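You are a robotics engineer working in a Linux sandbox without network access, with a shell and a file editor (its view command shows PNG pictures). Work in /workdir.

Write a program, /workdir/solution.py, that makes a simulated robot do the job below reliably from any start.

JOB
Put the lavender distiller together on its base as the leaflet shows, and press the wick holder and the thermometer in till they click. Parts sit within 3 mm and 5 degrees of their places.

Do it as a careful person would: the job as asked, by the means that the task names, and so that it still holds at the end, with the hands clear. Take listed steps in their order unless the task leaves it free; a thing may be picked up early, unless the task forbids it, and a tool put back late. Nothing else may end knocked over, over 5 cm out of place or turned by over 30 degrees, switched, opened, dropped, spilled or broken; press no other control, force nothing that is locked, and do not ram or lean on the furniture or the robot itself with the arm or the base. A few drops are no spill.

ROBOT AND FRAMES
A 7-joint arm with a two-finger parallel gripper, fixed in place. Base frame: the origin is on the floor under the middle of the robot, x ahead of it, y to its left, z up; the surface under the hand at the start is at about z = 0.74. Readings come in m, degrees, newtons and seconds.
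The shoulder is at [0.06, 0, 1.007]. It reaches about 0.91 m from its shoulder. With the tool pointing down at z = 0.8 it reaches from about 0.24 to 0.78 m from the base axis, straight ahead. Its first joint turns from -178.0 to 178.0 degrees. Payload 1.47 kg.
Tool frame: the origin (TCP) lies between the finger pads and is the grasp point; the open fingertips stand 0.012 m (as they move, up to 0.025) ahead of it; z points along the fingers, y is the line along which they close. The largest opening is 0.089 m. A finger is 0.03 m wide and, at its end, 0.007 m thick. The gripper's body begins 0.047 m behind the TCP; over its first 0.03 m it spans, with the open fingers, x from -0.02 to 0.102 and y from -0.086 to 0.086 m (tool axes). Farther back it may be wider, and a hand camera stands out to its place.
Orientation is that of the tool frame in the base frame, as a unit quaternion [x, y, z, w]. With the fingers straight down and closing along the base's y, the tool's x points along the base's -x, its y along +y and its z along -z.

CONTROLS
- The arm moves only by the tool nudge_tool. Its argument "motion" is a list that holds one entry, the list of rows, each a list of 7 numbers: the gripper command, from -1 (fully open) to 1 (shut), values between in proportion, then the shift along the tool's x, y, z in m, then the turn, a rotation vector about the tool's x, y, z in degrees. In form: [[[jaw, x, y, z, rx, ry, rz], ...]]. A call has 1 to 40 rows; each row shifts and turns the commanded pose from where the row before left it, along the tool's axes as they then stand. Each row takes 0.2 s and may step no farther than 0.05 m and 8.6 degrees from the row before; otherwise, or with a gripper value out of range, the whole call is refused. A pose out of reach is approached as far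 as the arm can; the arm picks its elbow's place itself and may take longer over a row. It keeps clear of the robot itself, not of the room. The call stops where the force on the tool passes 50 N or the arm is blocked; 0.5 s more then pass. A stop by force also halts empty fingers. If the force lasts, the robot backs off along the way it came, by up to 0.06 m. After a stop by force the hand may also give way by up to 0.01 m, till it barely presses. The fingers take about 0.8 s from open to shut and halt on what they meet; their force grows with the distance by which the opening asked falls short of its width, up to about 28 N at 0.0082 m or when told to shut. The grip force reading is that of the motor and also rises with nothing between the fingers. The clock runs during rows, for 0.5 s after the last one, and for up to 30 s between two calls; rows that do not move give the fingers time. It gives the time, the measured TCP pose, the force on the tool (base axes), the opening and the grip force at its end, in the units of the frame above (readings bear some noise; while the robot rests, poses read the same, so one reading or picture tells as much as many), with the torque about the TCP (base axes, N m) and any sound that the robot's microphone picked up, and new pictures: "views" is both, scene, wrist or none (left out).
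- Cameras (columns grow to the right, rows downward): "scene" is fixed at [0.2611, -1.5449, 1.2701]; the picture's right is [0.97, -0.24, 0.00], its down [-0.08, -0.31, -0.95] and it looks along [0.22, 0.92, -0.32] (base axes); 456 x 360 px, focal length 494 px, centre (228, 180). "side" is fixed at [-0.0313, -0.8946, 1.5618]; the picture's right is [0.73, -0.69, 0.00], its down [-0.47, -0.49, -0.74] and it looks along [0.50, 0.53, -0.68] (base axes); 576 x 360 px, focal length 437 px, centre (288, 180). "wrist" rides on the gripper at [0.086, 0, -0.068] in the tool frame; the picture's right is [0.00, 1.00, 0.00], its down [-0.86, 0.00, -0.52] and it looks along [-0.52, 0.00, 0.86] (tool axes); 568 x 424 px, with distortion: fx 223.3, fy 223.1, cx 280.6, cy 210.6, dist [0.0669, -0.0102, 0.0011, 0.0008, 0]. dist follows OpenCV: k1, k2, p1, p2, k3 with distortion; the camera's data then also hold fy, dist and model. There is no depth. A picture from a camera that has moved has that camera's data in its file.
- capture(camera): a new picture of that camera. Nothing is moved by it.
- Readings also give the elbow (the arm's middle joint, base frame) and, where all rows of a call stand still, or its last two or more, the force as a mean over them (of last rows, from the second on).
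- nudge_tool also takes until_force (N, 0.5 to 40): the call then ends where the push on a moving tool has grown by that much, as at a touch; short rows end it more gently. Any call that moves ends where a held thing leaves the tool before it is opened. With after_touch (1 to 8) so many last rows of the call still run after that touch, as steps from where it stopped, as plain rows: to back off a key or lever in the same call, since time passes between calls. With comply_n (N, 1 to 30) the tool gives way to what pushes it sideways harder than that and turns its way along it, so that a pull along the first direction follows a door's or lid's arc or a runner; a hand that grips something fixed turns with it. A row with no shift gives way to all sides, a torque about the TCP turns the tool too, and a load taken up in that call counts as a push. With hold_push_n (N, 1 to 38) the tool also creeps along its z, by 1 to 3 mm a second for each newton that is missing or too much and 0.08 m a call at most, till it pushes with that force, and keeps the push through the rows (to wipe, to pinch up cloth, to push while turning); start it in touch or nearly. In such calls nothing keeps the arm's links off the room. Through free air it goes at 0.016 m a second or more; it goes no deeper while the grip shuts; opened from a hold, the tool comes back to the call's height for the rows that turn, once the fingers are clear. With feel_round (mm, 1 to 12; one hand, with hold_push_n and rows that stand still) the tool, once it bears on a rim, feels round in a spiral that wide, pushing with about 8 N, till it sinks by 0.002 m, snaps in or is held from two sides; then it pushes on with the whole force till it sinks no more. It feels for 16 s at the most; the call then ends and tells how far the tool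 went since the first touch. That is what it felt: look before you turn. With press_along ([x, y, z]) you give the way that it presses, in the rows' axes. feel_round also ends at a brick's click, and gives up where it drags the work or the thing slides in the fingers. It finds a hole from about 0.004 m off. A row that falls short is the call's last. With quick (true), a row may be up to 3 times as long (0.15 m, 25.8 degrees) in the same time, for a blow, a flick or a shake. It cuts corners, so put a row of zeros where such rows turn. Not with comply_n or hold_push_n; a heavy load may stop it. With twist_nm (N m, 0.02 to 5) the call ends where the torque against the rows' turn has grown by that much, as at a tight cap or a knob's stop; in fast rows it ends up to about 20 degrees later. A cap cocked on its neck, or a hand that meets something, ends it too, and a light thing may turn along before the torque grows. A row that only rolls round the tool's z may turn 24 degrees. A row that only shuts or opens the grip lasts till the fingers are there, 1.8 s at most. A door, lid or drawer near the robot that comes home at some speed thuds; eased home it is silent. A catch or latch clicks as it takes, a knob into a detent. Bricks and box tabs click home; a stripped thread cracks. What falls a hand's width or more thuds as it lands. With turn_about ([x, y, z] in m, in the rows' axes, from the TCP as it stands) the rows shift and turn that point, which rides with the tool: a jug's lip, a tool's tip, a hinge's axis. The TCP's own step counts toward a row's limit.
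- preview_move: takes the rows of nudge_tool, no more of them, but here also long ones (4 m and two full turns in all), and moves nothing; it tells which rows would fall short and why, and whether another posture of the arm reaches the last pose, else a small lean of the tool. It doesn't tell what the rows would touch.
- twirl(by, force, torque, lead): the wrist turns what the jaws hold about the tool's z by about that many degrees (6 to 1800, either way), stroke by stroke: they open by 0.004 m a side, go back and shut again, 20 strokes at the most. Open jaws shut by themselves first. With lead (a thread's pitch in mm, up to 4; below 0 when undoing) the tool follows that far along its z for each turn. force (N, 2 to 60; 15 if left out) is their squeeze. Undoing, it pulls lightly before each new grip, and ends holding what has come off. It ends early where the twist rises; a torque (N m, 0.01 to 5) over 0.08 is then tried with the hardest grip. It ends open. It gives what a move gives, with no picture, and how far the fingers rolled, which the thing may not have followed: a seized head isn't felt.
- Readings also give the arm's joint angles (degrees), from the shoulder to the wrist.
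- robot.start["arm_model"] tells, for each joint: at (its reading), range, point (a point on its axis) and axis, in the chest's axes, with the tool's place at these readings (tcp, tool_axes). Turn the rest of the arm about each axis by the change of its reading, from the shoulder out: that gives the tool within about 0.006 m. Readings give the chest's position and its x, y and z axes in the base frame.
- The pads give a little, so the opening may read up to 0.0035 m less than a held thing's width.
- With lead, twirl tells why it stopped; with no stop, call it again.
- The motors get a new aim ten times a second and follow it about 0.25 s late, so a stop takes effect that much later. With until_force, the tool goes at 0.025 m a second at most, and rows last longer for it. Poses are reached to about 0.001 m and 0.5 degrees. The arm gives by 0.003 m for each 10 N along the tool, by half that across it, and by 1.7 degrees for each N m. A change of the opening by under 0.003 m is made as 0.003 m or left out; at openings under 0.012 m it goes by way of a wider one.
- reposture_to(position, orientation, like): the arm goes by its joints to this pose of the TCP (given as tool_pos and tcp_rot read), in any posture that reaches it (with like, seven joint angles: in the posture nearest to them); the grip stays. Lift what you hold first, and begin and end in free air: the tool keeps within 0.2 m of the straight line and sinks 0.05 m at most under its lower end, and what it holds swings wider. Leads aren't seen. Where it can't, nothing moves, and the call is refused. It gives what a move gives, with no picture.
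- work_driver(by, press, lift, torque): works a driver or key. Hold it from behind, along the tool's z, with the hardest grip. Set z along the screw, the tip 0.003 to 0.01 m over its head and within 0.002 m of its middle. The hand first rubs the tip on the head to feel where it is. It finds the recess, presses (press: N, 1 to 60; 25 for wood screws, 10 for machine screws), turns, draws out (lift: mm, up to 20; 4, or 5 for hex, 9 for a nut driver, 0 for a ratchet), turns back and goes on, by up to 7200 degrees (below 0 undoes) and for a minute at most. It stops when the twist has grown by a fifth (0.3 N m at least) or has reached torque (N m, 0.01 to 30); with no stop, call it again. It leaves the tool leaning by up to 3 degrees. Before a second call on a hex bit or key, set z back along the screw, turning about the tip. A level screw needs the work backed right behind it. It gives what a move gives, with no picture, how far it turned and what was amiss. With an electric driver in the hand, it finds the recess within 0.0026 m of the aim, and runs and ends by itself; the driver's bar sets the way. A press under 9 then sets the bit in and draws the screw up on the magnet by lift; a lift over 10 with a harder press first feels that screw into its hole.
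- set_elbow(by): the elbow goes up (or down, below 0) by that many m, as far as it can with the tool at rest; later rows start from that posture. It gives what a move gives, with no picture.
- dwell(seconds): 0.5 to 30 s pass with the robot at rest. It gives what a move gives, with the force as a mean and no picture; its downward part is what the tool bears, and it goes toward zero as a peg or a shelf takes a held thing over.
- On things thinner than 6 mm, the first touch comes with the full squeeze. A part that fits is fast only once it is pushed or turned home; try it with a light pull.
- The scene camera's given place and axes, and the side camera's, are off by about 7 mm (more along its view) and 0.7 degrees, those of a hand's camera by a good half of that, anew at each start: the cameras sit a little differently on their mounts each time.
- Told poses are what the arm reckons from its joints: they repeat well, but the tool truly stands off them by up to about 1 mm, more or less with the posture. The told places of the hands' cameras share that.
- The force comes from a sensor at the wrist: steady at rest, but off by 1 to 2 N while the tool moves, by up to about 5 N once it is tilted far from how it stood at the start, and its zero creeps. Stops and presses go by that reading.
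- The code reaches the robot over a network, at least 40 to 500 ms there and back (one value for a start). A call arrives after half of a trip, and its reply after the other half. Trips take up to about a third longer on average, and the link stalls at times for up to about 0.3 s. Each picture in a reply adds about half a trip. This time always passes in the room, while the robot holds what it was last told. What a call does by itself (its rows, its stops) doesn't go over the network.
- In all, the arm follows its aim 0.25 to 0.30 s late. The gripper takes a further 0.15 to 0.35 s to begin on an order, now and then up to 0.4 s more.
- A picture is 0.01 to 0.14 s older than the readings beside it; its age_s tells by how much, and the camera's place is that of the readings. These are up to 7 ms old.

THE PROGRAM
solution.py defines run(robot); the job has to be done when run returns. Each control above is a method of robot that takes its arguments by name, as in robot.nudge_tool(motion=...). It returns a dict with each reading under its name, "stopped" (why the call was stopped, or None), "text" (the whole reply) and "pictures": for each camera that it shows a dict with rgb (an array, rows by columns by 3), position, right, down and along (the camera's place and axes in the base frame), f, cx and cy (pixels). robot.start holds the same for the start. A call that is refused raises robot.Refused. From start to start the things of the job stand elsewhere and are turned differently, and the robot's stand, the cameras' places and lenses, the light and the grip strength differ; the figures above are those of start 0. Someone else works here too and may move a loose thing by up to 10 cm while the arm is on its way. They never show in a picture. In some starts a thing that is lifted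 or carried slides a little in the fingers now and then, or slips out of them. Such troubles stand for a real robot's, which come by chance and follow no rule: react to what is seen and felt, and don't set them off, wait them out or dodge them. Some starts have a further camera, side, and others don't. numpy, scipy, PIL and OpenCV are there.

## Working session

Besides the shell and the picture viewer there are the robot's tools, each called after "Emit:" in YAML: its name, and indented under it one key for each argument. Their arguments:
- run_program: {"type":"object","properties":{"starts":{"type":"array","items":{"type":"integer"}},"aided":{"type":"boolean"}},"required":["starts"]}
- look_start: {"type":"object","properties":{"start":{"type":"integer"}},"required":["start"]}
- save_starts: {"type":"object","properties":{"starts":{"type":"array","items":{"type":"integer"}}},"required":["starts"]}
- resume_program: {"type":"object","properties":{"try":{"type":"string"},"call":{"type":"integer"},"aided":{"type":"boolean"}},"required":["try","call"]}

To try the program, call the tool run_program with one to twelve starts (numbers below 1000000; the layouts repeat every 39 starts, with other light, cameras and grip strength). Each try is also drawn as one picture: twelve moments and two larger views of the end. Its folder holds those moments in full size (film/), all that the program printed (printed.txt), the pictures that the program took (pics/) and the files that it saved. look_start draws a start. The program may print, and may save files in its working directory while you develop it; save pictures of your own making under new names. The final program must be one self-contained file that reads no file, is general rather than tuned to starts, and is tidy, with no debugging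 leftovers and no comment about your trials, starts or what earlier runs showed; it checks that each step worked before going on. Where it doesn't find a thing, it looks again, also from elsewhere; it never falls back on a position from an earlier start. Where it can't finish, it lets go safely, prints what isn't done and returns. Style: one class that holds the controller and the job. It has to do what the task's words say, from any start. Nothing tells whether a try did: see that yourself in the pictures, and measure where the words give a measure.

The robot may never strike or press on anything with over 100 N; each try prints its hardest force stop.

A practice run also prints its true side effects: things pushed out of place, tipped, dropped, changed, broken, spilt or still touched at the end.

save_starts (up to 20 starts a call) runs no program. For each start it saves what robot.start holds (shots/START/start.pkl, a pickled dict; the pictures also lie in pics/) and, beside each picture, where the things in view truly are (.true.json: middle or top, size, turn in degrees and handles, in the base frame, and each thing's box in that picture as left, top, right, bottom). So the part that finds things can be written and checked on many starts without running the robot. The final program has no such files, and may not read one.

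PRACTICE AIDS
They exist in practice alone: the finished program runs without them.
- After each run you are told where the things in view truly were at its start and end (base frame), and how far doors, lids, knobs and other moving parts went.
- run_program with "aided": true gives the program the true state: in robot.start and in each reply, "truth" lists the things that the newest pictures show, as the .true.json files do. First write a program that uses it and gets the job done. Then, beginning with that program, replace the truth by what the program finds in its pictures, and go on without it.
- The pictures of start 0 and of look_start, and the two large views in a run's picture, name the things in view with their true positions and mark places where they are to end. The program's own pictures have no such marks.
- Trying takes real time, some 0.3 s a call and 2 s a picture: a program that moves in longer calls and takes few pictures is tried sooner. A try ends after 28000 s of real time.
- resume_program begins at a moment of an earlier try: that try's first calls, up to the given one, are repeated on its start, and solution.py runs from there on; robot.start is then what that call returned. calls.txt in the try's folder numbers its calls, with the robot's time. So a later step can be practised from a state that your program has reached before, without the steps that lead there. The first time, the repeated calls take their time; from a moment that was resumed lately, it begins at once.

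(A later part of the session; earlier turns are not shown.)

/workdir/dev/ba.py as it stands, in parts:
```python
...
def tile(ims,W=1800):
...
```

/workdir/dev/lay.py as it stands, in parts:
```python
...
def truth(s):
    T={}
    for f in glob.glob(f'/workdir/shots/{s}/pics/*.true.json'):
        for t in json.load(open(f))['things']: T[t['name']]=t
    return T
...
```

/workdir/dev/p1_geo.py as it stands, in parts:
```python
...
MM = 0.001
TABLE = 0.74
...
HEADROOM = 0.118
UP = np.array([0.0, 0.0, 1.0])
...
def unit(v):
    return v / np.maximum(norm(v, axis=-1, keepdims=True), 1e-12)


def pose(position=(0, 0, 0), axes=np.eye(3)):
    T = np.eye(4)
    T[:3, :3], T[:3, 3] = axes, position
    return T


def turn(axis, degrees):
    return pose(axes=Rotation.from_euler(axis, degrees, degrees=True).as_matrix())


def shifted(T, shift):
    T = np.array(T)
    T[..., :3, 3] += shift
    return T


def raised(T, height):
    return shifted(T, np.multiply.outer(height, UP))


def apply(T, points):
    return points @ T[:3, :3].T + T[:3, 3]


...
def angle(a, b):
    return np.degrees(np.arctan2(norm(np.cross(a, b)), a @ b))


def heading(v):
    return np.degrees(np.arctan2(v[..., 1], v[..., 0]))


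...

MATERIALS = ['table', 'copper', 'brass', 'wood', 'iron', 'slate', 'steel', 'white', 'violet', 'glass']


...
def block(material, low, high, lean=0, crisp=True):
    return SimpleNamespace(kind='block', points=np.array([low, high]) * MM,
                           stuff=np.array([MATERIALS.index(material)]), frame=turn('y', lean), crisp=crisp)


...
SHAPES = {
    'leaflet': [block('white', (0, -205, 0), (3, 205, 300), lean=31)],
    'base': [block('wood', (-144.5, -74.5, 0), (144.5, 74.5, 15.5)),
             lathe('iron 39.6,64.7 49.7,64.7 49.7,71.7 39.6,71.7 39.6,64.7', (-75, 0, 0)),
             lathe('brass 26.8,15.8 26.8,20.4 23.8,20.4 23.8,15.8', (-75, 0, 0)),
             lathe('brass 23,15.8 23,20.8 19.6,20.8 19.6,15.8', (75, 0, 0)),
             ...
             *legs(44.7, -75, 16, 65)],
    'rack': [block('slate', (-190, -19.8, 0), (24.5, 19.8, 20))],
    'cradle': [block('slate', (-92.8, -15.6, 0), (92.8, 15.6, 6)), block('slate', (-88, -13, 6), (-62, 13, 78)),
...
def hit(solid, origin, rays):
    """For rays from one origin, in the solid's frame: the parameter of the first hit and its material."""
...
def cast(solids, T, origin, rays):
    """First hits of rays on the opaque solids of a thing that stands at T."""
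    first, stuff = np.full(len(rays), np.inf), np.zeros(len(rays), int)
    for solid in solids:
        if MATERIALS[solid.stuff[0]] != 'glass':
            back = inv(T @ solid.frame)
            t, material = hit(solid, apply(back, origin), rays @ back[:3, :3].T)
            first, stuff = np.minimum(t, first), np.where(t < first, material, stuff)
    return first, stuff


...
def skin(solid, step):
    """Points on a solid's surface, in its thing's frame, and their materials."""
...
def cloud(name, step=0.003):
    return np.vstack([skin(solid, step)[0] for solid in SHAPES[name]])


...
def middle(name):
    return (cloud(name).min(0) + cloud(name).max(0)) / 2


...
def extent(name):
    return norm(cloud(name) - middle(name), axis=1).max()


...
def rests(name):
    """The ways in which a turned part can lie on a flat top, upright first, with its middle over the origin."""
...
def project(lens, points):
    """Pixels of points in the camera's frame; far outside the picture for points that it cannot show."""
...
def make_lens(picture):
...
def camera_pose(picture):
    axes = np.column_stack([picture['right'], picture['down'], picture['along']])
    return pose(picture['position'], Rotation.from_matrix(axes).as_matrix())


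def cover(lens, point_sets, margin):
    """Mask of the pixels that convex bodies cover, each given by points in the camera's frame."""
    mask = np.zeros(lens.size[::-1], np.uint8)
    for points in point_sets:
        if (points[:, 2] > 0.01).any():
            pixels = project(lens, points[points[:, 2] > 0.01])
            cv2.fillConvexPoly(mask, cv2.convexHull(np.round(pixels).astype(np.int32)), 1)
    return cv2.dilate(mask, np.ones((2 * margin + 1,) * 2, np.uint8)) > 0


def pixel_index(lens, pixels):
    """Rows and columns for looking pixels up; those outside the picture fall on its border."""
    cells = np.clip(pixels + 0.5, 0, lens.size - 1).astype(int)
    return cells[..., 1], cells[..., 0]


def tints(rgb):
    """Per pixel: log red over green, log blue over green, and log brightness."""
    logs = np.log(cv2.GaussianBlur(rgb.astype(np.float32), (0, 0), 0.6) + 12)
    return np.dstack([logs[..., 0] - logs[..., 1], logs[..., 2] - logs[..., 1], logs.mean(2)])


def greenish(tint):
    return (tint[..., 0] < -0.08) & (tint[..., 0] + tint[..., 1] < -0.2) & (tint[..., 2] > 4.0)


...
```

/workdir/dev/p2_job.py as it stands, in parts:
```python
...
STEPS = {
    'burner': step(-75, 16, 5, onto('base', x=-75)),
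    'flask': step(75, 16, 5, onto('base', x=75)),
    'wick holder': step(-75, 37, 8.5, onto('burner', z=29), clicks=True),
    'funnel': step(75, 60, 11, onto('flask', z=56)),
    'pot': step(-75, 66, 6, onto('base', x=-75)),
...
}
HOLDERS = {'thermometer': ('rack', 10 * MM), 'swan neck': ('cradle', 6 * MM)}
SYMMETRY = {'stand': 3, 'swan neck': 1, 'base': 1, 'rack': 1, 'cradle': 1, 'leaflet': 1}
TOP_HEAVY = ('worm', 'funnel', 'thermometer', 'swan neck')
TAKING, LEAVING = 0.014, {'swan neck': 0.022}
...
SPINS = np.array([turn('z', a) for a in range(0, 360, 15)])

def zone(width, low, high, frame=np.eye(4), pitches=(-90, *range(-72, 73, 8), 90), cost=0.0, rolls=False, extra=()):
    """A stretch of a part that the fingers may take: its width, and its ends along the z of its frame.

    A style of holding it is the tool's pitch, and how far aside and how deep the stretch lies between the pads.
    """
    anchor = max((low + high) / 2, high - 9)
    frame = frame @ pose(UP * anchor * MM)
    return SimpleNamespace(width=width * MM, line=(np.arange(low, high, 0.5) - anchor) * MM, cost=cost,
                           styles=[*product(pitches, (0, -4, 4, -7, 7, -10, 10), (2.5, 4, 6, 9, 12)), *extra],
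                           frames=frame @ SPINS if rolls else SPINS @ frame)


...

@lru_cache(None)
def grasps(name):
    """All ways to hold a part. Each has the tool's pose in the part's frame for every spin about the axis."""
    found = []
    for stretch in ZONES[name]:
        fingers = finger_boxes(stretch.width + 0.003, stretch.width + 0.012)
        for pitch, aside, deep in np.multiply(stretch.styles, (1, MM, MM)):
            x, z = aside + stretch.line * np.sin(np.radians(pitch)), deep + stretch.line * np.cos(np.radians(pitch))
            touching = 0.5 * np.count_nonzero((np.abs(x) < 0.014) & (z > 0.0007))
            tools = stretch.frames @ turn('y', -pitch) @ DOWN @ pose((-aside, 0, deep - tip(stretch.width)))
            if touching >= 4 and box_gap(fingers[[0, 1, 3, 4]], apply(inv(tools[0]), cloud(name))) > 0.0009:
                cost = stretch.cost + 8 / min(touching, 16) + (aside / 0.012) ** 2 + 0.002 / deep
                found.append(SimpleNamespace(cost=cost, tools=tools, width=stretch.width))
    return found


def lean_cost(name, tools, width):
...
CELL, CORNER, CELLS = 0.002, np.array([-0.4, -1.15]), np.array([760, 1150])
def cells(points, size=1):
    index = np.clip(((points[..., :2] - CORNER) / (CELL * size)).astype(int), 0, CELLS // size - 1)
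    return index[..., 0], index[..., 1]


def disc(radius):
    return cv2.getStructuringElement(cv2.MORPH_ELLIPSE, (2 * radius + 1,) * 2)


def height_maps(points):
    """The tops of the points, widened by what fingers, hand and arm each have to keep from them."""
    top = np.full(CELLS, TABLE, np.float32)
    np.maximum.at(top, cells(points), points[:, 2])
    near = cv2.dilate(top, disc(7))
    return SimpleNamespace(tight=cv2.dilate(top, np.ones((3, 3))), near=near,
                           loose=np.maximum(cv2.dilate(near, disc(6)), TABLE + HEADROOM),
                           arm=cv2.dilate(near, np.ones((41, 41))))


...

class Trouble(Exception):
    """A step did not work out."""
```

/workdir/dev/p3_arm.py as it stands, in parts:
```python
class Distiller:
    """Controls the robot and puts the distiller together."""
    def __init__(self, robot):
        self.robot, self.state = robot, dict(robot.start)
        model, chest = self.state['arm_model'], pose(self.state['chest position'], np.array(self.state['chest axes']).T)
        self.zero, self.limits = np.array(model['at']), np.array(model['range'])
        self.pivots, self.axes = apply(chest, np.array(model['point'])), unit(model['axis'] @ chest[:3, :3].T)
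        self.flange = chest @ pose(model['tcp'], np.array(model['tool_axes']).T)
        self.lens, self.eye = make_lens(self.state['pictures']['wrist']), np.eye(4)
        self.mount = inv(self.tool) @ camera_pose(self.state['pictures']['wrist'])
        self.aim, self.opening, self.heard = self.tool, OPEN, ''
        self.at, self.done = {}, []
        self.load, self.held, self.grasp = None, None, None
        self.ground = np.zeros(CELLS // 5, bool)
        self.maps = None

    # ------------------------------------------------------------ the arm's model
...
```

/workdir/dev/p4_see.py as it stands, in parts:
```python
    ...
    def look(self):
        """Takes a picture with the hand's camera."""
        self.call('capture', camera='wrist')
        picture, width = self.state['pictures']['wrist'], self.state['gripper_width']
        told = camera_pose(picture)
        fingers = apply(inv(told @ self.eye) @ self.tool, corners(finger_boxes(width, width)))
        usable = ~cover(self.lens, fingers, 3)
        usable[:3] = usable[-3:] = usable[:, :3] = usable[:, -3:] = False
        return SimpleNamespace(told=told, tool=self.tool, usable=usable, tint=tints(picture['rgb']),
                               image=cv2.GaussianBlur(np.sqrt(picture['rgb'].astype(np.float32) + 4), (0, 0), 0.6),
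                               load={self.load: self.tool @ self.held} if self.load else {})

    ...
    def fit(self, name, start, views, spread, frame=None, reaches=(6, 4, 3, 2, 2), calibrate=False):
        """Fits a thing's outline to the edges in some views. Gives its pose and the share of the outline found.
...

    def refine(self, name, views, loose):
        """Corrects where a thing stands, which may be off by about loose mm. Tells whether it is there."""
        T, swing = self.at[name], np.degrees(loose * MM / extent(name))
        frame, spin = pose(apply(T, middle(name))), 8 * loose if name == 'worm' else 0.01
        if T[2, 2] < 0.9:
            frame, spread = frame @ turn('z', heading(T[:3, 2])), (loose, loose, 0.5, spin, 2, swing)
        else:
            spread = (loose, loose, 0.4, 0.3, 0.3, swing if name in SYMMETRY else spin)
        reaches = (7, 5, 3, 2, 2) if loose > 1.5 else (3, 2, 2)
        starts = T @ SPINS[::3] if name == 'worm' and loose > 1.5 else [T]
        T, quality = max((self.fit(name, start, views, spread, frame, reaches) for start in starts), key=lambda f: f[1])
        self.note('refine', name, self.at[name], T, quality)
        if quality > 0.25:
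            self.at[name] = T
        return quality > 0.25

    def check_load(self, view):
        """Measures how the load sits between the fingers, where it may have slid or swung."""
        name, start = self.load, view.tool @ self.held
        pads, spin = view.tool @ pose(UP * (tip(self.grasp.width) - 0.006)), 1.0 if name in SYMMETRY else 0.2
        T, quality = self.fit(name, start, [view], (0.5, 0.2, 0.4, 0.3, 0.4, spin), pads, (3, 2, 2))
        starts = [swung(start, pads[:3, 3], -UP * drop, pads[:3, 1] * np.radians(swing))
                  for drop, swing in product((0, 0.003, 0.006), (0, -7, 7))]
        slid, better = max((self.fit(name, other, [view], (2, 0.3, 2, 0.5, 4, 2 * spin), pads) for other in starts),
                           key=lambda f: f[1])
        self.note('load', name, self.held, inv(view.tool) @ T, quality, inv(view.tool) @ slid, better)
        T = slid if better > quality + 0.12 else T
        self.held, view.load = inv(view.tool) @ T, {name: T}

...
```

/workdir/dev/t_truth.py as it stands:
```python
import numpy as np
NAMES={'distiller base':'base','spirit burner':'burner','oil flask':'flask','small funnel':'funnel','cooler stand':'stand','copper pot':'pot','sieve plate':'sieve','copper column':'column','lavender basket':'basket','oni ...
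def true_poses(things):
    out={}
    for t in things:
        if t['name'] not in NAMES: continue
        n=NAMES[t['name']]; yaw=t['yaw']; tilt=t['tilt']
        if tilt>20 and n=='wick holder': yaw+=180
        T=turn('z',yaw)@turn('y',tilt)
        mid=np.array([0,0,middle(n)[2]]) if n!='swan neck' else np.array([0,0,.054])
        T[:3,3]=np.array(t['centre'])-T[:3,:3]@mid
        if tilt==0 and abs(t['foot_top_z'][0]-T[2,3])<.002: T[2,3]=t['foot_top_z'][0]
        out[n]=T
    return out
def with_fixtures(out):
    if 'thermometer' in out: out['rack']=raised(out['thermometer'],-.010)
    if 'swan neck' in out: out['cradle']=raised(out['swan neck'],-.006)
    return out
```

View /tmp/v.png

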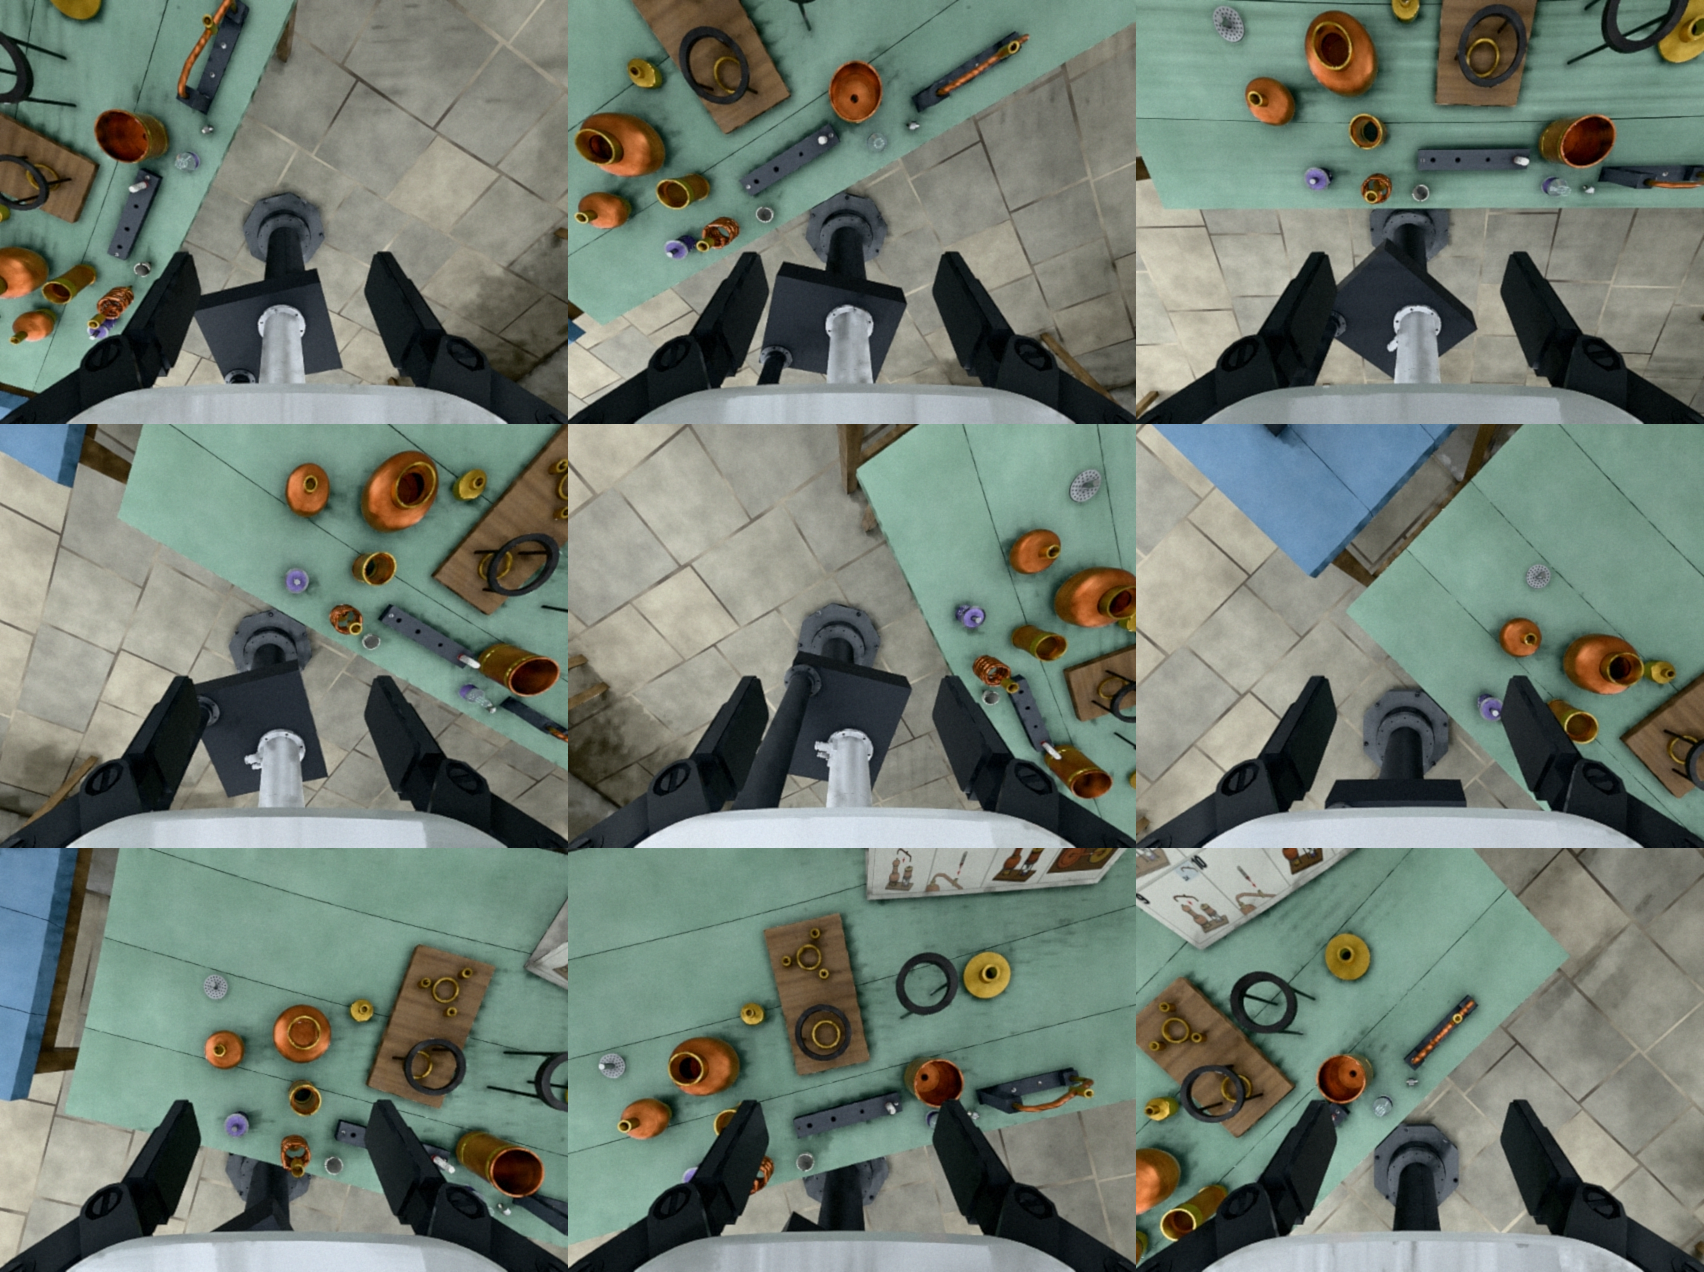

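```bash
cd /workdir/dev; export OMP_NUM_THREADS=1; cat > t_sets.py <<'E'
import sys,pickle,time,glob
for f in ('p1_geo.py','p2_job.py','p3_arm.py'): src=open(f).read(); exec(src) if f!='p3_arm.py' else None
import os
parts=['p3_arm.py','p4_see.py']+(['p5_find.py'] if os.path.exists('p5_find.py') else [])+['p6_do.py']
exec(''.join(open(f).read() for f in parts)); exec(open('t_truth.py').read())
from lay import truth
SETS={1:'009',4:'009',8:'009',12:'010',16:'010',19:'010',22:'010',38:'010'}
WORM={1:43,22:5,35:10}
class Fake:
    Refused=Exception
    def capture(s,camera): return dict(pictures={'wrist':s.pic},stopped=None)
def load(s):
    d=pickle.load(open(f'../shots/{s}/start.pkl','rb')); r=Fake(); r.start=d; D=Distiller(r); D.note=lambda *a:None
    S=pickle.load(open(f'../runs/{SETS[s]}_start{s}/shots.pkl','rb')); views=[]; th=dict(truth(s))
    for x in S:
        r.pic=x['pic']; D.state['tool_pos']=x['p']; D.state['tcp_rot']=Rotation.from_matrix(x['R']).as_quat(); v=D.look(); v.rgb=x['pic']['rgb']; views.append(v)
        th.update({t['name']:t for t in x['truth']})
    at=with_fixtures(true_poses(th.values()))
    if s in WORM:
        T=turn('z',WORM[s])@turn('y',90); T[:3,3]=np.array(th['copper worm']['centre'])-T[:3,:3]@[0,0,.0575]; at['worm']=T
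    if s==38:
        T=turn('z',45)@turn('y',63); T[:3,3]=np.array(th['small funnel']['centre'])-T[:3,:3]@[0,0,.0156]; at['funnel']=T
    return D,views,at
E
cat > t_col.py <<'E'
exec(open('t_sets.py').read())
data={}
for s in SETS:
    D,views,at=load(s); D.at=dict(at)
    D.at['base']=D.fit('base',at['base'],views,(6,6,1,.05,.05,3),reaches=(8,6,4,3,2,2),calibrate=True)[0]
    for n in at:
        if n!='base': D.refine(n,views,3)
    out=[]
    for v in views:
        cam=v.told@D.eye; rays=D.lens.rays.reshape(-1,3)@cam[:3,:3].T; o=cam[:3,3]
        first=np.full(len(rays),np.inf); stuff=np.zeros(len(rays),int); who=np.zeros(len(rays),int)-1
        for i,(n,T) in enumerate(D.at.items()):
            k=np.flatnonzero(norm(np.cross(unit(rays),apply(T,middle(n))-o),axis=1)<extent(n))
            if not len(k): continue
            t,m=cast(SHAPES[n],T,o,rays[k])
            if n=='flask':
                b=inv(T); tg,_=hit(SHAPES[n][1],apply(b,o),rays[k]@b[:3,:3].T); m=np.where(np.isinf(t),9,m); t=np.minimum(t,tg)
            c=t<first[k]; first[k[c]]=t[c]; stuff[k[c]]=m[c]; who[k[c]]=i
        stuff=stuff.reshape(v.usable.shape); who=who.reshape(v.usable.shape)
        P=o+rays*((TABLE-o[2])/rays[:,2])[:,None]; R=D.at['rack']@turn('z',90); L=apply(inv(R),P).reshape(*stuff.shape,3)
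        ok=v.usable&(D.lens.rays[...,1]<.74); ontab=(L[...,0]>-.03)&(L[...,0]<.38)&(np.abs(L[...,1]-.1)<.5)
        g=greenish(v.tint)&ok
        if g.sum()<5000: continue
        ref=np.median(v.tint[g],0); out.append(ref)
        names=list(D.at)
        for i in range(-1,len(names)):
            for m in np.unique(stuff[who==i]):
                k=(who==i)&(stuff==m)&ok&((who>=0)|ontab)
                if i<0: k&=cv2.erode((who<0).astype('u1'),np.ones((3,3)))>0
                x=(v.tint[k]-ref)
                if len(x)>1500: x=x[np.random.choice(len(x),1500,replace=False)]
                data.setdefault((names[i] if i>=0 else 'table',MATERIALS[m]),[]).append((s,x))
    print(s,np.mean(out,0).round(2),np.std(out,0).round(2),flush=True)
pickle.dump(data,open('/tmp/col.pkl','wb'))
for k,l in data.items():
    x=np.vstack([a for _,a in l]); print(k,len(x),np.median(x,0).round(2),x.std(0).round(2))
E
time python3 t_col.py
```

```text
1 [-0.2  -0.18  5.11] [0.   0.   0.03]
4 [-0.29 -0.06  4.9 ] [0.   0.   0.06]
8 [-0.24 -0.07  5.14] [0.   0.   0.03]
12 [-0.2  -0.14  5.23] [0.   0.   0.05]
16 [-0.14 -0.18  5.1 ] [0.   0.   0.04]
19 [-0.23 -0.1   4.98] [0.   0.   0.03]
22 [-0.26 -0.08  5.33] [0.   0.   0.04]
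38 [-0.18 -0.09  5.16] [0.   0.   0.06]
('table', 'table') 108000 [-0.   -0.   -0.03] [0.04 0.03 0.21]
('base', 'brass') 39609 [ 0.44 -0.7  -0.74] [0.08 0.28 0.43]
('base', 'wood') 108000 [ 0.41 -0.2  -0.47] [0.06 0.13 0.25]
('base', 'iron') 86258 [ 0.24  0.03 -1.01] [0.11 0.18 0.36]
('burner', 'brass') 21730 [ 0.37 -0.71 -0.37] [0.12 0.33 0.37]
('flask', 'violet') 6891 [ 0.1   0.13 -0.18] [0.1  0.18 0.37]
('flask', 'glass') 9744 [ 0.08  0.09 -0.06] [0.04 0.05 0.22]
('funnel', 'steel') 13786 [ 0.18  0.05 -0.33] [0.04 0.04 0.34]
('stand', 'iron') 49605 [ 0.11  0.03 -1.05] [0.17 0.13 0.37]
('pot', 'copper') 92423 [ 0.72 -0.69 -0.82] [0.19 0.35 0.51]
('column', 'copper') 41523 [ 0.57 -1.03 -1.2 ] [0.18 0.34 0.32]
('column', 'brass') 24414 [ 0.33 -0.71 -0.76] [0.2  0.45 0.5 ]
('basket', 'steel') 12948 [ 0.18  0.18 -0.1 ] [0.05 0.11 0.27]
('basket', 'violet') 21387 [ 0.27  0.46 -0.2 ] [0.07 0.13 0.35]
('helmet', 'copper') 61104 [ 0.71 -0.6  -0.54] [0.13 0.3  0.34]
('helmet', 'brass') 10271 [ 0.49 -0.97 -0.99] [0.2  0.4  0.46]
('bucket', 'copper') 91985 [ 0.84 -0.71 -1.19] [0.36 0.41 0.52]
('bucket', 'brass') 7822 [ 0.38 -0.75 -0.76] [0.12 0.4  0.26]
('worm', 'copper') 38503 [ 0.69 -0.51 -0.87] [0.2  0.27 0.41]
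('worm', 'brass') 11481 [ 0.41 -0.75 -0.76] [0.16 0.4  0.49]
('lid', 'brass') 60779 [ 0.39 -0.69 -0.16] [0.07 0.31 0.36]
('swan neck', 'copper') 22467 [ 0.6  -0.36 -0.46] [0.14 0.24 0.31]
('swan neck', 'brass') 8488 [ 0.3  -0.55 -0.89] [0.13 0.39 0.5 ]
('wick holder', 'steel') 5167 [ 0.12  0.05 -0.16] [0.07 0.06 0.32]
('thermometer', 'copper') 435 [ 0.39  0.11 -0.69] [0.14 0.05 0.34]
('thermometer', 'white') 4357 [0.19 0.09 0.15] [0.05 0.04 0.27]
('rack', 'slate') 79375 [ 0.13  0.18 -0.5 ] [0.1  0.09 0.4 ]
('cradle', 'slate') 65784 [ 0.1   0.17 -0.86] [0.11 0.1  0.36]
('pot', 'brass') 22956 [ 0.57 -1.09 -0.99] [0.17 0.4  0.46]
('sieve', 'steel') 20284 [0.16 0.12 0.04] [0.03 0.03 0.18]
real	0m47.062s
user	0m46.174s
sys	0m0.389s
```

```bash
cd /workdir/dev; export OMP_NUM_THREADS=1; cat > t_col2.py <<'E'
import pickle,numpy as np,cv2
data=pickle.load(open('/tmp/col.pkl','rb'))
M={}
for (n,m),l in data.items():
    x=np.vstack([a for _,a in l]); M.setdefault(m,[]).append(x[np.random.choice(len(x),min(len(x),15000),replace=False)])
M={m:np.vstack(l) for m,l in M.items()}
rows=[]
for (a,b,ra,rb) in ((0,1,(-.2,1.6),(-1.8,.8)),(0,2,(-.2,1.6),(-2.3,.7)),(1,2,(-1.8,.8),(-2.3,.7))):
    ims=[]
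    for m,x in M.items():
        h=np.histogram2d(x[:,b],x[:,a],80,(rb,ra))[0][::-1]; h=np.log1p(h/h.max()*300); im=cv2.applyColorMap((h/h.max()*255).astype('u1'),cv2.COLORMAP_INFERNO)
        im=cv2.resize(im,(160,160),interpolation=0); u=int((0-ra[0])/(ra[1]-ra[0])*160); v=160-int((0-rb[0])/(rb[1]-rb[0])*160); cv2.drawMarker(im,(u,v),(0,255,0),0,8)
        cv2.putText(im,m,(2,150),0,.4,(255,255,255)); im[:,-1]=90; im[-1]=90; ims.append(im)
    rows.append(np.hstack(ims))
cv2.imwrite('/tmp/c.png',np.vstack(rows))
E
python3 t_col2.py; python3 - <<'E'
import pickle,numpy as np,cv2
exec(open('/workdir/dev/p1_geo.py').read())
for cam in ('wrist','scene','side'):
  out=[]
  for s in range(40):
    d=pickle.load(open(f'/workdir/shots/{s}/start.pkl','rb'))
    if cam not in d['pictures']: continue
    t=tints(d['pictures'][cam]['rgb']); g=greenish(t); m=np.median(t[g],0); out.append([g.mean(),*m,m[0]+m[1]])
  out=np.array(out); print(cam,len(out)); print(out.min(0).round(2),np.median(out,0).round(2),out.max(0).round(2))
E
```

```text
wrist 40
[ 0.19 -0.28 -0.19  4.91 -0.38] [ 0.39 -0.2  -0.13  5.2  -0.33] [ 0.57 -0.12 -0.04  5.37 -0.27]
scene 40
[ 0.11 -0.44 -0.23  4.66 -0.46] [ 0.26 -0.2  -0.13  5.   -0.34] [ 0.47 -0.13 -0.02  5.28 -0.28]
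side 40
[ 0.13 -0.3  -0.2   4.34 -0.41] [ 0.25 -0.21 -0.13  4.99 -0.35] [ 0.34 -0.13 -0.05  5.21 -0.27]
```

View /tmp/c.png

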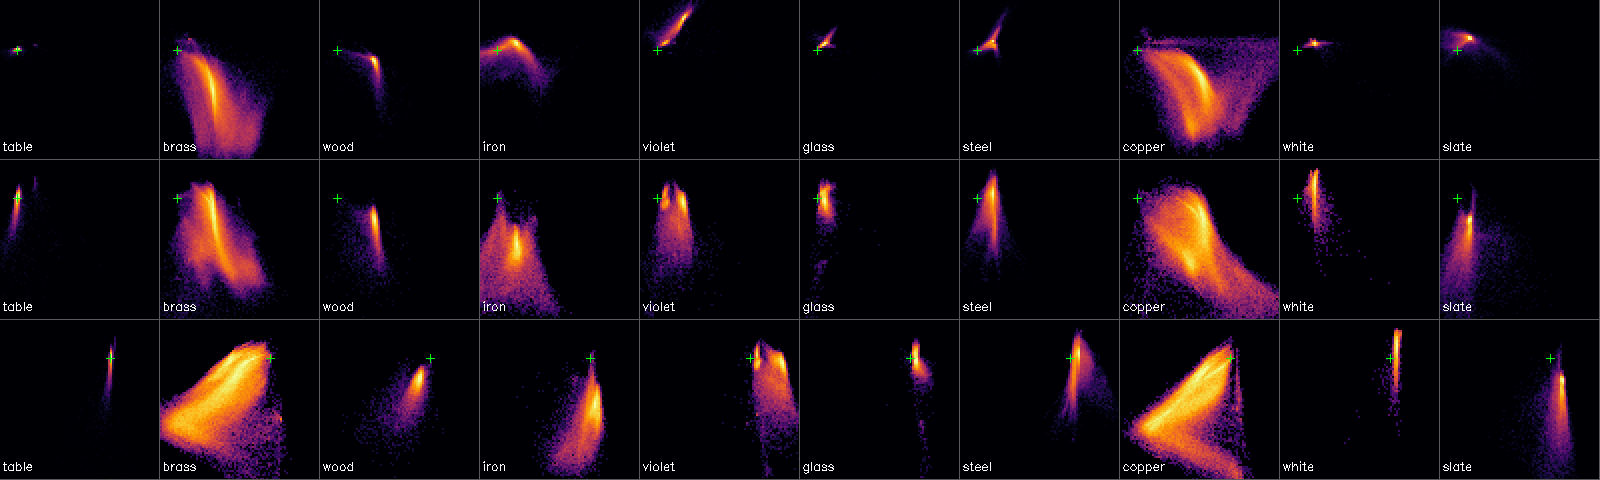

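```bash
cd /workdir/dev; export OMP_NUM_THREADS=1; cat > t_col3.py <<'E'
import pickle,numpy as np,cv2
np.random.seed(0)
data=pickle.load(open('/tmp/col.pkl','rb'))
M={}
for (n,m),l in data.items():
    x=np.vstack([a for _,a in l])
    if m=='iron' and n=='base': continue
    if m=='steel' and n=='basket': x=x[x[:,1]<.25]
    if m not in('table','glass'): x=x[~((np.abs(x[:,0])<.05)&(np.abs(x[:,1])<.05))]
    else: x=x[x[:,0]<.13] if m=='table' else x
    M.setdefault(m,[]).append(x[np.random.choice(len(x),min(len(x),8000),replace=False)])
K=dict(table=2,copper=4,brass=3,wood=2,iron=2,slate=2,steel=2,white=1,violet=2,glass=1)
for m,k in K.items():
    x=np.vstack(M[m]).astype(float); best=None
    for t in range(4):
        mu=x[np.random.choice(len(x),k)]; sd=np.tile(x.std(0),(k,1)); w=np.ones(k)/k
        for it in range(60):
            p=w*np.exp(-.5*(((x[:,None]-mu)/sd)**2).sum(2))/sd.prod(1); tot=p.sum(1,keepdims=True)+.15; r=p/tot
            w=r.sum(0)/r.sum(); mu=(r.T@x)/r.sum(0)[:,None]; sd=np.sqrt((r.T@x**2)/r.sum(0)[:,None]-mu**2+.01**2)
        ll=np.log(tot).mean()
        if best is None or ll>best[0]: best=ll,w,mu,sd
    print(m,best[1].round(2),[tuple(map(float,np.r_[a,b].round(2))) for a,b in zip(*best[2:])])
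E
python3 t_col3.py
```

```text
table [0.87 0.13] [(-0.0, 0.0, -0.02, 0.02, 0.01, 0.09), (-0.03, -0.02, -0.38, 0.03, 0.02, 0.16)]
copper [0.24 0.3  0.27 0.19] [(0.46, -0.23, -0.39, 0.15, 0.12, 0.27), (0.73, -1.08, -1.27, 0.18, 0.21, 0.21), (0.64, -0.71, -0.86, 0.15, 0.18, 0.16), (0.71, -0.5, -0.42, 0.05, 0.11, 0.17)]
brass [0.22 0.41 0.37] [(0.27, -0.33, -0.3, 0.09, 0.13, 0.33), (0.52, -1.15, -1.12, 0.18, 0.28, 0.25), (0.4, -0.69, -0.42, 0.05, 0.18, 0.26)]
wood [0.25 0.75] [(0.43, -0.36, -0.77, 0.04, 0.14, 0.23), (0.41, -0.19, -0.43, 0.02, 0.04, 0.1)]
iron [0.39 0.61] [(-0.09, -0.11, -1.35, 0.17, 0.11, 0.37), (0.17, 0.08, -0.97, 0.06, 0.05, 0.22)]
slate [0.56 0.44] [(0.13, 0.18, -0.56, 0.02, 0.02, 0.16), (0.06, 0.15, -1.03, 0.1, 0.08, 0.39)]
steel [0.39 0.61] [(0.14, 0.05, -0.33, 0.05, 0.03, 0.29), (0.16, 0.13, 0.02, 0.03, 0.05, 0.18)]
white [1.] [(0.19, 0.09, 0.11, 0.03, 0.02, 0.24)]
violet [0.69 0.31] [(0.26, 0.45, -0.35, 0.06, 0.1, 0.31), (0.08, 0.11, -0.11, 0.03, 0.03, 0.2)]
glass [1.] [(0.08, 0.09, -0.05, 0.03, 0.04, 0.14)]
```

```bash
cd /workdir/dev; export OMP_NUM_THREADS=1; python3 - <<'E'
s=open('p1_geo.py').read()
s=s.replace("""MATERIALS = ['table', 'copper', 'brass', 'wood', 'iron', 'slate', 'steel', 'white', 'violet', 'glass']
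""","""# The shades that each material shows: three tints, relative to the table's, and the spread of each.
SHADES = {
    'table': [(0, 0, 0, .025, .02, .12), (-.03, -.02, -.45, .04, .03, .3)],
    'wood': [(.41, -.19, -.43, .03, .05, .15), (.43, -.36, -.77, .05, .14, .25)],
    'slate': [(.13, .18, -.56, .03, .03, .2), (.06, .15, -1.03, .1, .08, .4)],
    'copper': [(.48, -.25, -.39, .15, .12, .3), (.68, -1.05, -1.25, .2, .22, .25), (.68, -.6, -.6, .12, .18, .3),
               (1.15, -.55, -1.5, .2, .3, .35)],
    'brass': [(.27, -.33, -.3, .09, .13, .33), (.5, -1.15, -1.12, .16, .28, .25), (.4, -.69, -.35, .06, .18, .3)],
    'iron': [(-.05, -.08, -1.4, .17, .11, .35), (.19, .08, -1, .08, .06, .25)],
    'steel': [(.14, .05, -.33, .05, .035, .3), (.16, .13, .02, .04, .05, .18)],
    'white': [(.19, .09, .11, .04, .03, .25)],
    'violet': [(.26, .45, -.35, .06, .12, .3), (.12, .17, -.15, .05, .06, .2)],
    'glass': [(.08, .08, -.05, .03, .04, .15)],
}
MATERIALS = list(SHADES)
""")
s=s.replace('''    """First hits of rays on the opaque solids of a thing that stands at T."""
    first, stuff = np.full(len(rays), np.inf), np.zeros(len(rays), int)
    for solid in solids:
        if MATERIALS[solid.stuff[0]] != 'glass':
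            back = inv(T @ solid.frame)
            t, material = hit(solid, apply(back, origin), rays @ back[:3, :3].T)
            first, stuff = np.minimum(t, first), np.where(t < first, material, stuff)
''','''    """First hits of rays on a thing that stands at T, and their materials. Glass counts as far behind all else."""
    first, stuff = np.full(len(rays), np.inf), np.zeros(len(rays), int)
    for solid in solids:
        back = inv(T @ solid.frame)
        t, material = hit(solid, apply(back, origin), rays @ back[:3, :3].T)
        t += 100 * (material == MATERIALS.index('glass'))
        first, stuff = np.minimum(t, first), np.where(t < first, material, stuff)
''')
s=s.replace('''@lru_cache(None)
def middle(name):''','''@lru_cache(None)
def samples(name):
    """Some points spread at random over the lower part of a thing, and their materials."""
    points, stuff = [np.concatenate(column) for column in zip(*[skin(solid, 0.003) for solid in SHAPES[name]])]
    chosen = np.random.default_rng(0).permutation(np.flatnonzero(points[:, 2] < HEADROOM))[:150]
    return points[chosen], stuff[chosen]


@lru_cache(None)
def middle(name):''')
s=s.replace('''    return (tint[..., 0] < -0.08) & (tint[..., 0] + tint[..., 1] < -0.2) & (tint[..., 2] > 4.0)
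''','''    red, blue, light = np.moveaxis(tint, 2, 0)
    return (red < -0.04) & (blue < 0.08) & (red + blue < -0.19) & (light > 4.0)


def beliefs(tint):
    """Per pixel and material: the log of how likely the pixel shows it, kept off zero."""
    tint = tint.reshape(-1, 3)
    density = np.array([np.mean([np.exp(-0.5 * (((tint - shade[:3]) / shade[3:]) ** 2).sum(1)) / shade[3:].prod()
                                 for shade in np.float32(shades)], 0) for shades in SHADES.values()]).T
    return np.log(density / (density.sum(1, keepdims=True) + 0.5) + 0.03)


def grown(mask, margin):
    return cv2.dilate(mask.astype(np.uint8), np.ones((2 * margin + 1,) * 2, np.uint8)) > 0
''')
s=s.replace("    return cv2.dilate(mask, np.ones((2 * margin + 1,) * 2, np.uint8)) > 0\n\n\ndef pixel_index","    return grown(mask, margin)\n\n\ndef pixel_index")
s=s.replace("    'rack': [block('slate', (-190, -19.8, 0), (24.5, 19.8, 20))],","    'rack': [block('slate', (-107.2, -19.8, 0), (107.2, 19.8, 20))],")
open('p1_geo.py','w').write(s)

s=open('t_truth.py').read()
s=s.replace("out['rack']=raised(out['thermometer'],-.010)","out['rack']=raised(out['thermometer'],-.010)@pose((-.0828,0,0))")
open('t_truth.py','w').write(s)

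s=open('p2_job.py').read()
s=s.replace("""HOLDERS = {'thermometer': ('rack', 10 * MM), 'swan neck': ('cradle', 6 * MM)}
SYMMETRY = {'stand': 3, 'swan neck': 1, 'base': 1, 'rack': 1, 'cradle': 1, 'leaflet': 1}
""","""FIXTURES = ('leaflet', 'base', 'rack', 'cradle')
SMALL = ('flask', 'funnel', 'sieve', 'wick holder', 'thermometer')
IN_HOLDER = {'thermometer': 10 * MM, 'swan neck': 6 * MM}
SYMMETRY = {'stand': 3, 'swan neck': 1, 'base': 1, 'rack': 2, 'cradle': 1, 'leaflet': 1}
""")
s=s.replace('''def zone(width''','''@lru_cache(None)
def stances(name):
    """The poses in which a thing may be found around the origin, in groups that differ by a turn of under 180."""
    ways = [np.eye(4)] if name in FIXTURES else rests(name)
    if name == 'swan neck':
        ways = [np.eye(4)] + [raised(turn('x', side), 6 * MM) for side in (-90, 90)]
    ways, groups = [raised(ways[0], IN_HOLDER.get(name, 0)), *ways[1:]], []
    for T in ways:
        T = shifted(T, -apply(T, middle(name)) * [1, 1, 0])
        span = 360 / SYMMETRY.get(name, 360) if abs(T[2, 2]) > 0.99 else 360
        turns = np.arange(0, span, min(np.degrees(0.008 / extent(name)), 20))
        groups += np.array_split(np.array([turn('z', a) @ T for a in turns]), 1 + (span > 180))
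    return groups


def zone(width''',1)
s=s.replace('''def height_maps(points):''','''def height_maps(points, lowest=TABLE):''').replace("top = np.full(CELLS, TABLE, np.float32)","top = np.full(CELLS, lowest, np.float32)")
s=s.replace('''class Trouble(''','''def table_top(pictures):
    """The cells, five times as coarse, that the green table covers within the arm's reach."""
    points = np.stack([*np.meshgrid(*map(np.arange, CELLS // 5), indexing='ij'), np.zeros(CELLS // 5)], -1)
    points, votes = (points + 0.5) * 5 * CELL * [1, 1, 0] + [*CORNER, TABLE], 0
    for picture in pictures:
        lens, vote = make_lens(picture), np.where(greenish(tints(picture['rgb'])), 3, -2)
        vote[[0, -1]] = vote[:, [0, -1]] = 0
        votes = votes + vote[pixel_index(lens, project(lens, apply(inv(camera_pose(picture)), points)))]
    green = cv2.morphologyEx(np.uint8((votes > 0) & (norm(points[..., :2], axis=2) < 1.2)), cv2.MORPH_OPEN, disc(1))
    patches, top = cv2.findContours(green, cv2.RETR_EXTERNAL, cv2.CHAIN_APPROX_SIMPLE)[0], np.zeros_like(green)
    if patches:
        cv2.fillConvexPoly(top, cv2.convexHull(max(patches, key=cv2.contourArea)), 1)
    return top > 0


class Trouble(''')
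open('p2_job.py','w').write(s)

s=open('p3_arm.py').read()
s=s.replace("""        self.at, self.done = {}, []
""","""        self.at, self.missed, self.done = {}, {}, []
""").replace("""        self.ground = np.zeros(CELLS // 5, bool)
        self.maps = None
""","""        self.ground, self.table_tint = table_top(self.state['pictures'].values()), np.array([-0.2, -0.13, 5.1])
        self.maps = height_maps(np.zeros((1, 3)), TABLE + 0.26)
""")
open('p3_arm.py','w').write(s)

s=open('p4_see.py').read()
s=s.replace('''        usable = ~cover(self.lens, fingers, 3)
        usable[:3] = usable[-3:] = usable[:, :3] = usable[:, -3:] = False
        return SimpleNamespace(told=told, tool=self.tool, usable=usable, tint=tints(picture['rgb']),
''','''        usable, tint = ~cover(self.lens, fingers, 3) & (self.lens.rays[..., 1] < 0.74), tints(picture['rgb'])
        usable[:3] = usable[:, :3] = usable[:, -3:] = False
        if np.count_nonzero(greenish(tint)) > 5000:
            self.table_tint = np.median(tint[greenish(tint)], axis=0)
        return SimpleNamespace(picture=picture, told=told, tool=self.tool, usable=usable,
                               tint=np.float32(tint - self.table_tint), belief=None,
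''')
a=s.index('    def refine(');b=s.index('    def check_load')
s=s[:a]+'''    def settle(self, name, T, views, loose):
        """Fits a thing that rests about at T, off by about loose mm, to the views that show it largest."""
        frame, swing = pose(apply(T, middle(name))), np.degrees(loose * MM / extent(name))
        spin = 8 * loose if name == 'worm' else 0.01
        if abs(T[2, 2]) < 0.9:
            frame, spread = frame @ turn('z', heading(T[:3, 2])), (loose, loose, 0.5, spin, 2, swing)
        else:
            spread = (loose, loose, 0.4, 0.3, 0.3, swing if name in SYMMETRY else spin)
        sizes = np.array([self.size_in(name, T, view) for view in views])
        views = [views[k] for k in np.argsort(-sizes)[:5] if sizes[k] > 0]
        reaches = (7, 5, 3, 2, 2) if loose > 1.5 else (3, 2, 2)
        starts = T @ SPINS[::4] if name == 'worm' and loose > 1.5 else [T]
        return max((self.fit(name, start, views, spread, frame, reaches) for start in starts), key=lambda f: f[1])

    def size_in(self, name, T, view):
        """The share of a thing that lies in a view's picture, over its distance."""
        local = apply(inv(view.told @ self.eye) @ T, samples(name)[0])
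        return view.usable[pixel_index(self.lens, project(self.lens, local))].mean() / norm(local.mean(0))

    def refine(self, name, views, loose):
        """Corrects where a thing stands, and tells whether it is there."""
        T, quality = self.settle(name, self.at[name], views, loose)
        self.note('refine', name, self.at[name], T, quality)
        if quality > 0.25:
            self.at[name] = T
        return quality > 0.25

'''+s[b:]
open('p4_see.py','w').write(s)
E
cat > p5_find.py <<'E'

    # ------------------------------------------------------------ finding things

    def paint(self, name, T, view, most=np.inf):
        """Pixels that a thing covers in a view (flat indices, thinned to about most), their materials and weight."""
        camera = view.told @ self.eye
        pixels = np.flatnonzero(cover(self.lens, [apply(inv(camera) @ T, cloud(name, 0.008))], 2) & view.usable)
        weight = int(len(pixels) / most) + 1
        pixels = np.random.default_rng(0).permutation(pixels)[::weight]
        stuff = cast(SHAPES[name], T, camera[:3, 3], self.lens.rays.reshape(-1, 3)[pixels] @ camera[:3, :3].T)[1]
        return pixels[stuff > 0], stuff[stuff > 0], weight

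    def explain(self, view, name, T):
        """Takes a known thing out of a view's evidence. Bare wood and slate stay, as a ground for other things."""
        pixels, stuff, _ = self.paint(name, T, view)
        painted = np.zeros(view.usable.shape, int)
        painted.flat[pixels] = stuff
        view.telling &= ~grown(painted > MATERIALS.index('slate'), 2).ravel()
        for material in (MATERIALS.index('wood'), MATERIALS.index('slate')):
            pixels = grown(painted == material, 2).ravel()
            view.ground[pixels] = np.maximum(view.ground[pixels], view.belief[pixels, material])

    def sift(self, view, known):
        """Marks the pixels of a view that can tell of things other than the known ones."""
        camera = view.told @ self.eye
        rays = self.lens.rays @ camera[:3, :3].T
        on_table = self.ground[cells(camera[:3, 3] + rays * (TABLE - camera[2, 3]) / np.minimum(rays[..., 2:], -1e-3), 5)]
        if view.belief is None:
            view.belief = beliefs(view.tint)
        view.telling, view.ground = (view.usable & on_table).ravel(), view.belief[:, 0].copy()
        for name, T in {**known, **view.load}.items():
            self.explain(view, name, T)

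    def evidence(self, name, T, views):
        """How much the colours in sifted views speak for a thing at T: in all, and for each of its pixels."""
        total, count = 0.0, 0
        for view in views:
            if self.size_in(name, T, view) > 0:
                pixels, stuff, weight = self.paint(name, T, view, 1000)
                total += weight * (view.belief[pixels, stuff] - view.ground[pixels]) @ view.telling[pixels]
                count += weight * view.telling[pixels].sum()
        return total, total / (count + 30)

    def volume(self, views, area):
        """A grid over some cells of the table, with what the sifted views tell of each material at each point."""
        low, high = (np.argwhere(area).min(0) - 5) * 5 * CELL + CORNER, (np.argwhere(area).max(0) + 5) * 5 * CELL + CORNER
        ticks = [np.arange(*axis, dtype='f4') for axis in zip([*low, TABLE + 0.004], [*high, TABLE + 0.135], VOXEL)]
        points = np.stack(np.meshgrid(*ticks, indexing='ij'), -1)
        total, weights = np.zeros((*points.shape[:3], len(MATERIALS)), 'f4'), 3
        for view in views:
            local = apply(np.float32(inv(view.told @ self.eye)), points)
            pixels = np.ravel_multi_index(pixel_index(self.lens, project(self.lens, local)), view.usable.shape)
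            weight = view.telling[pixels] / (np.einsum('...i,...i', local, local) + 0.02)
            total += (view.belief - view.ground[:, None])[pixels] * weight[..., None]
            weights = weights + weight
        total /= weights[..., None]
        feet = points[:, :, 0] - UP * 0.004
        if 'base' in self.at:
            board = SHAPES['base'][0].points[1]
            feet[(np.abs(apply(inv(self.at['base']), feet)) < board).all(2), 2] += board[2]
        i, j = np.nonzero(grown(total[:, :, :4].max((2, 3)) > 0.3, 12) & area[cells(feet, 5)])
        seeds = np.ravel_multi_index((i, j, np.where(feet[i, j, 2] > TABLE + 0.008, 2, 0), 0 * i), total.shape)
        return SimpleNamespace(values=total.ravel(), strides=np.array(total.strides[:3]) // 4, seeds=seeds, feet=feet[i, j])

    @staticmethod
    def guesses(name, volume):
        """The poses at which a thing fits a volume best, a few for each way in which it can rest."""
        points, stuff = samples(name)
        for group in stances(name) if len(volume.seeds) else ():
            best, which = np.full(len(volume.seeds), -np.inf), np.zeros(len(volume.seeds), int)
            for k, T in enumerate(group):
                offsets = np.int64(np.floor(apply(T, points) / VOXEL + [0.5, 0.5, 0.01])) @ volume.strides + stuff
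                rough = volume.values.take(volume.seeds[:, None] + offsets[:16], mode='clip').mean(1)
                kept = np.flatnonzero(rough > 0)
                score = volume.values.take(volume.seeds[kept, None] + offsets, mode='clip').mean(1)
                which[kept[score > best[kept]]], best[kept] = k, np.maximum(best[kept], score)
            for _ in range(3):
                k = best.argmax()
                if best[k] > 0.2:
                    yield pose(volume.feet[k]) @ group[which[k]]
                    best[norm(volume.feet - volume.feet[k], axis=1) < 0.03] = -np.inf

    def search(self, names, views, area):
        """Looks for things on some cells of the table. Those that explain most of the views are accepted first."""
        for view in views:
            self.sift(view, self.at)
        volume, queue = self.volume(views, area), []
        for name in names:
            queue += [(self.evidence(name, T, views)[0], name, T, None) for T in self.guesses(name, volume)]
        while queue:
            queue.sort(key=lambda entry: entry[0])
            promised, name, T, quality = queue.pop()
            if name in self.at or self.evidence(name, T, views)[1] < 0.3:
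                continue
            if quality is None:
                T, quality = self.settle(name, T, views, 4)
            total, each = self.evidence(name, T, views)
            merit = total * min(quality + 0.25, 1) * (1 if T[2, 2] > 0.9 or name == 'wick holder' else 0.85)
            self.note('guess', name, T, total, each, quality, merit)
            if each > 0.6 and quality > 0.15 and merit < 0.999 * promised:
                queue.append((merit, name, T, quality))
            elif each > 0.6 and quality > 0.15:
                self.at[name] = T
                self.note('found', name, T, total, each, quality, merit)
                for view in views:
                    self.explain(view, name, T)
E
sed -i "s/^CELL, CORNER, CELLS = .*/&\nVOXEL = np.array([0.004, 0.004, 0.008])/" p2_job.py
cat > t_find.py <<'E'
exec(open('t_sets.py').read())
np.set_printoptions(precision=1,suppress=True,linewidth=200)
V='-v' in sys.argv
for s in [int(a) for a in sys.argv[1:] if a!='-v']:
    D,views,at=load(s); log=[]
    def note(what,name,*a):
        if what in('found','guess'):
            T=a[0]; tr=at.get(name); d=(apply(T,middle(name))-apply(tr,middle(name)))*1e3 if tr is not None else np.zeros(3)
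            ang=angle(T[:3,2],tr[:3,2]) if tr is not None else 0
            ax=angle(T[:3,0],tr[:3,0]) if tr is not None and name in SYMMETRY else 0
            bad=norm(d)>7 or ang>20 or (ax>8 and name not in('rack','stand'))
            if what=='found': log.append('%s%s %.1f/%.2f'%(name[:5],' BAD%s a%d x%d'%(d,ang,ax) if bad else '',a[2],a[3]))
            if V: print(what,name,d,'ang %d %d total %.0f each %.2f q %.2f merit %.0f'%(ang,ax,*a[1:]))
    D.note=note; t=time.time(); ts=[]
    D.ground=table_top([v.picture for v in views]); ts.append(time.time()-t)
    D.search(FIXTURES,views,D.ground); ts.append(time.time()-t)
    D.at['base']=D.fit('base',D.at['base'],views,(6,6,1,.05,.05,3),calibrate=True)[0]
    D.search([n for n in STEPS if n not in SMALL],views,D.ground); ts.append(time.time()-t)
    D.search([n for n in STEPS if n not in D.at],views,D.ground); ts.append(time.time()-t)
    print(s,np.array(ts),'MISSING',[n for n in SHAPES if n not in D.at],'; '.join(log),flush=True)
    pickle.dump((D.at,D.eye,D.ground),open(f'/tmp/found{s}.pkl','wb'))
E
python3 t_find.py 19
```

```text
19 [ 0.2  6.4 17.4 22. ] MISSING ['cradle'] base 3.1/0.70; rack 2.9/0.48; leafl 2.1/0.41; pot 3.1/0.63; bucke 2.9/0.59; colum 2.7/0.60; lid 3.2/0.77; worm 3.0/0.66; stand 2.2/0.86; burne 3.3/0.64; swan  2.7/0.71; baske 2.5/0.54; helme 3.1/0.74; sieve 2.3/0.63; flask 2.0/0.54; funne 2.4/0.63; therm BAD[342.  244.8   0. ] a0 x0 2.7/0.38; wick  BAD[284.2 409.   -0. ] a33 x0 1.3/0.22
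```

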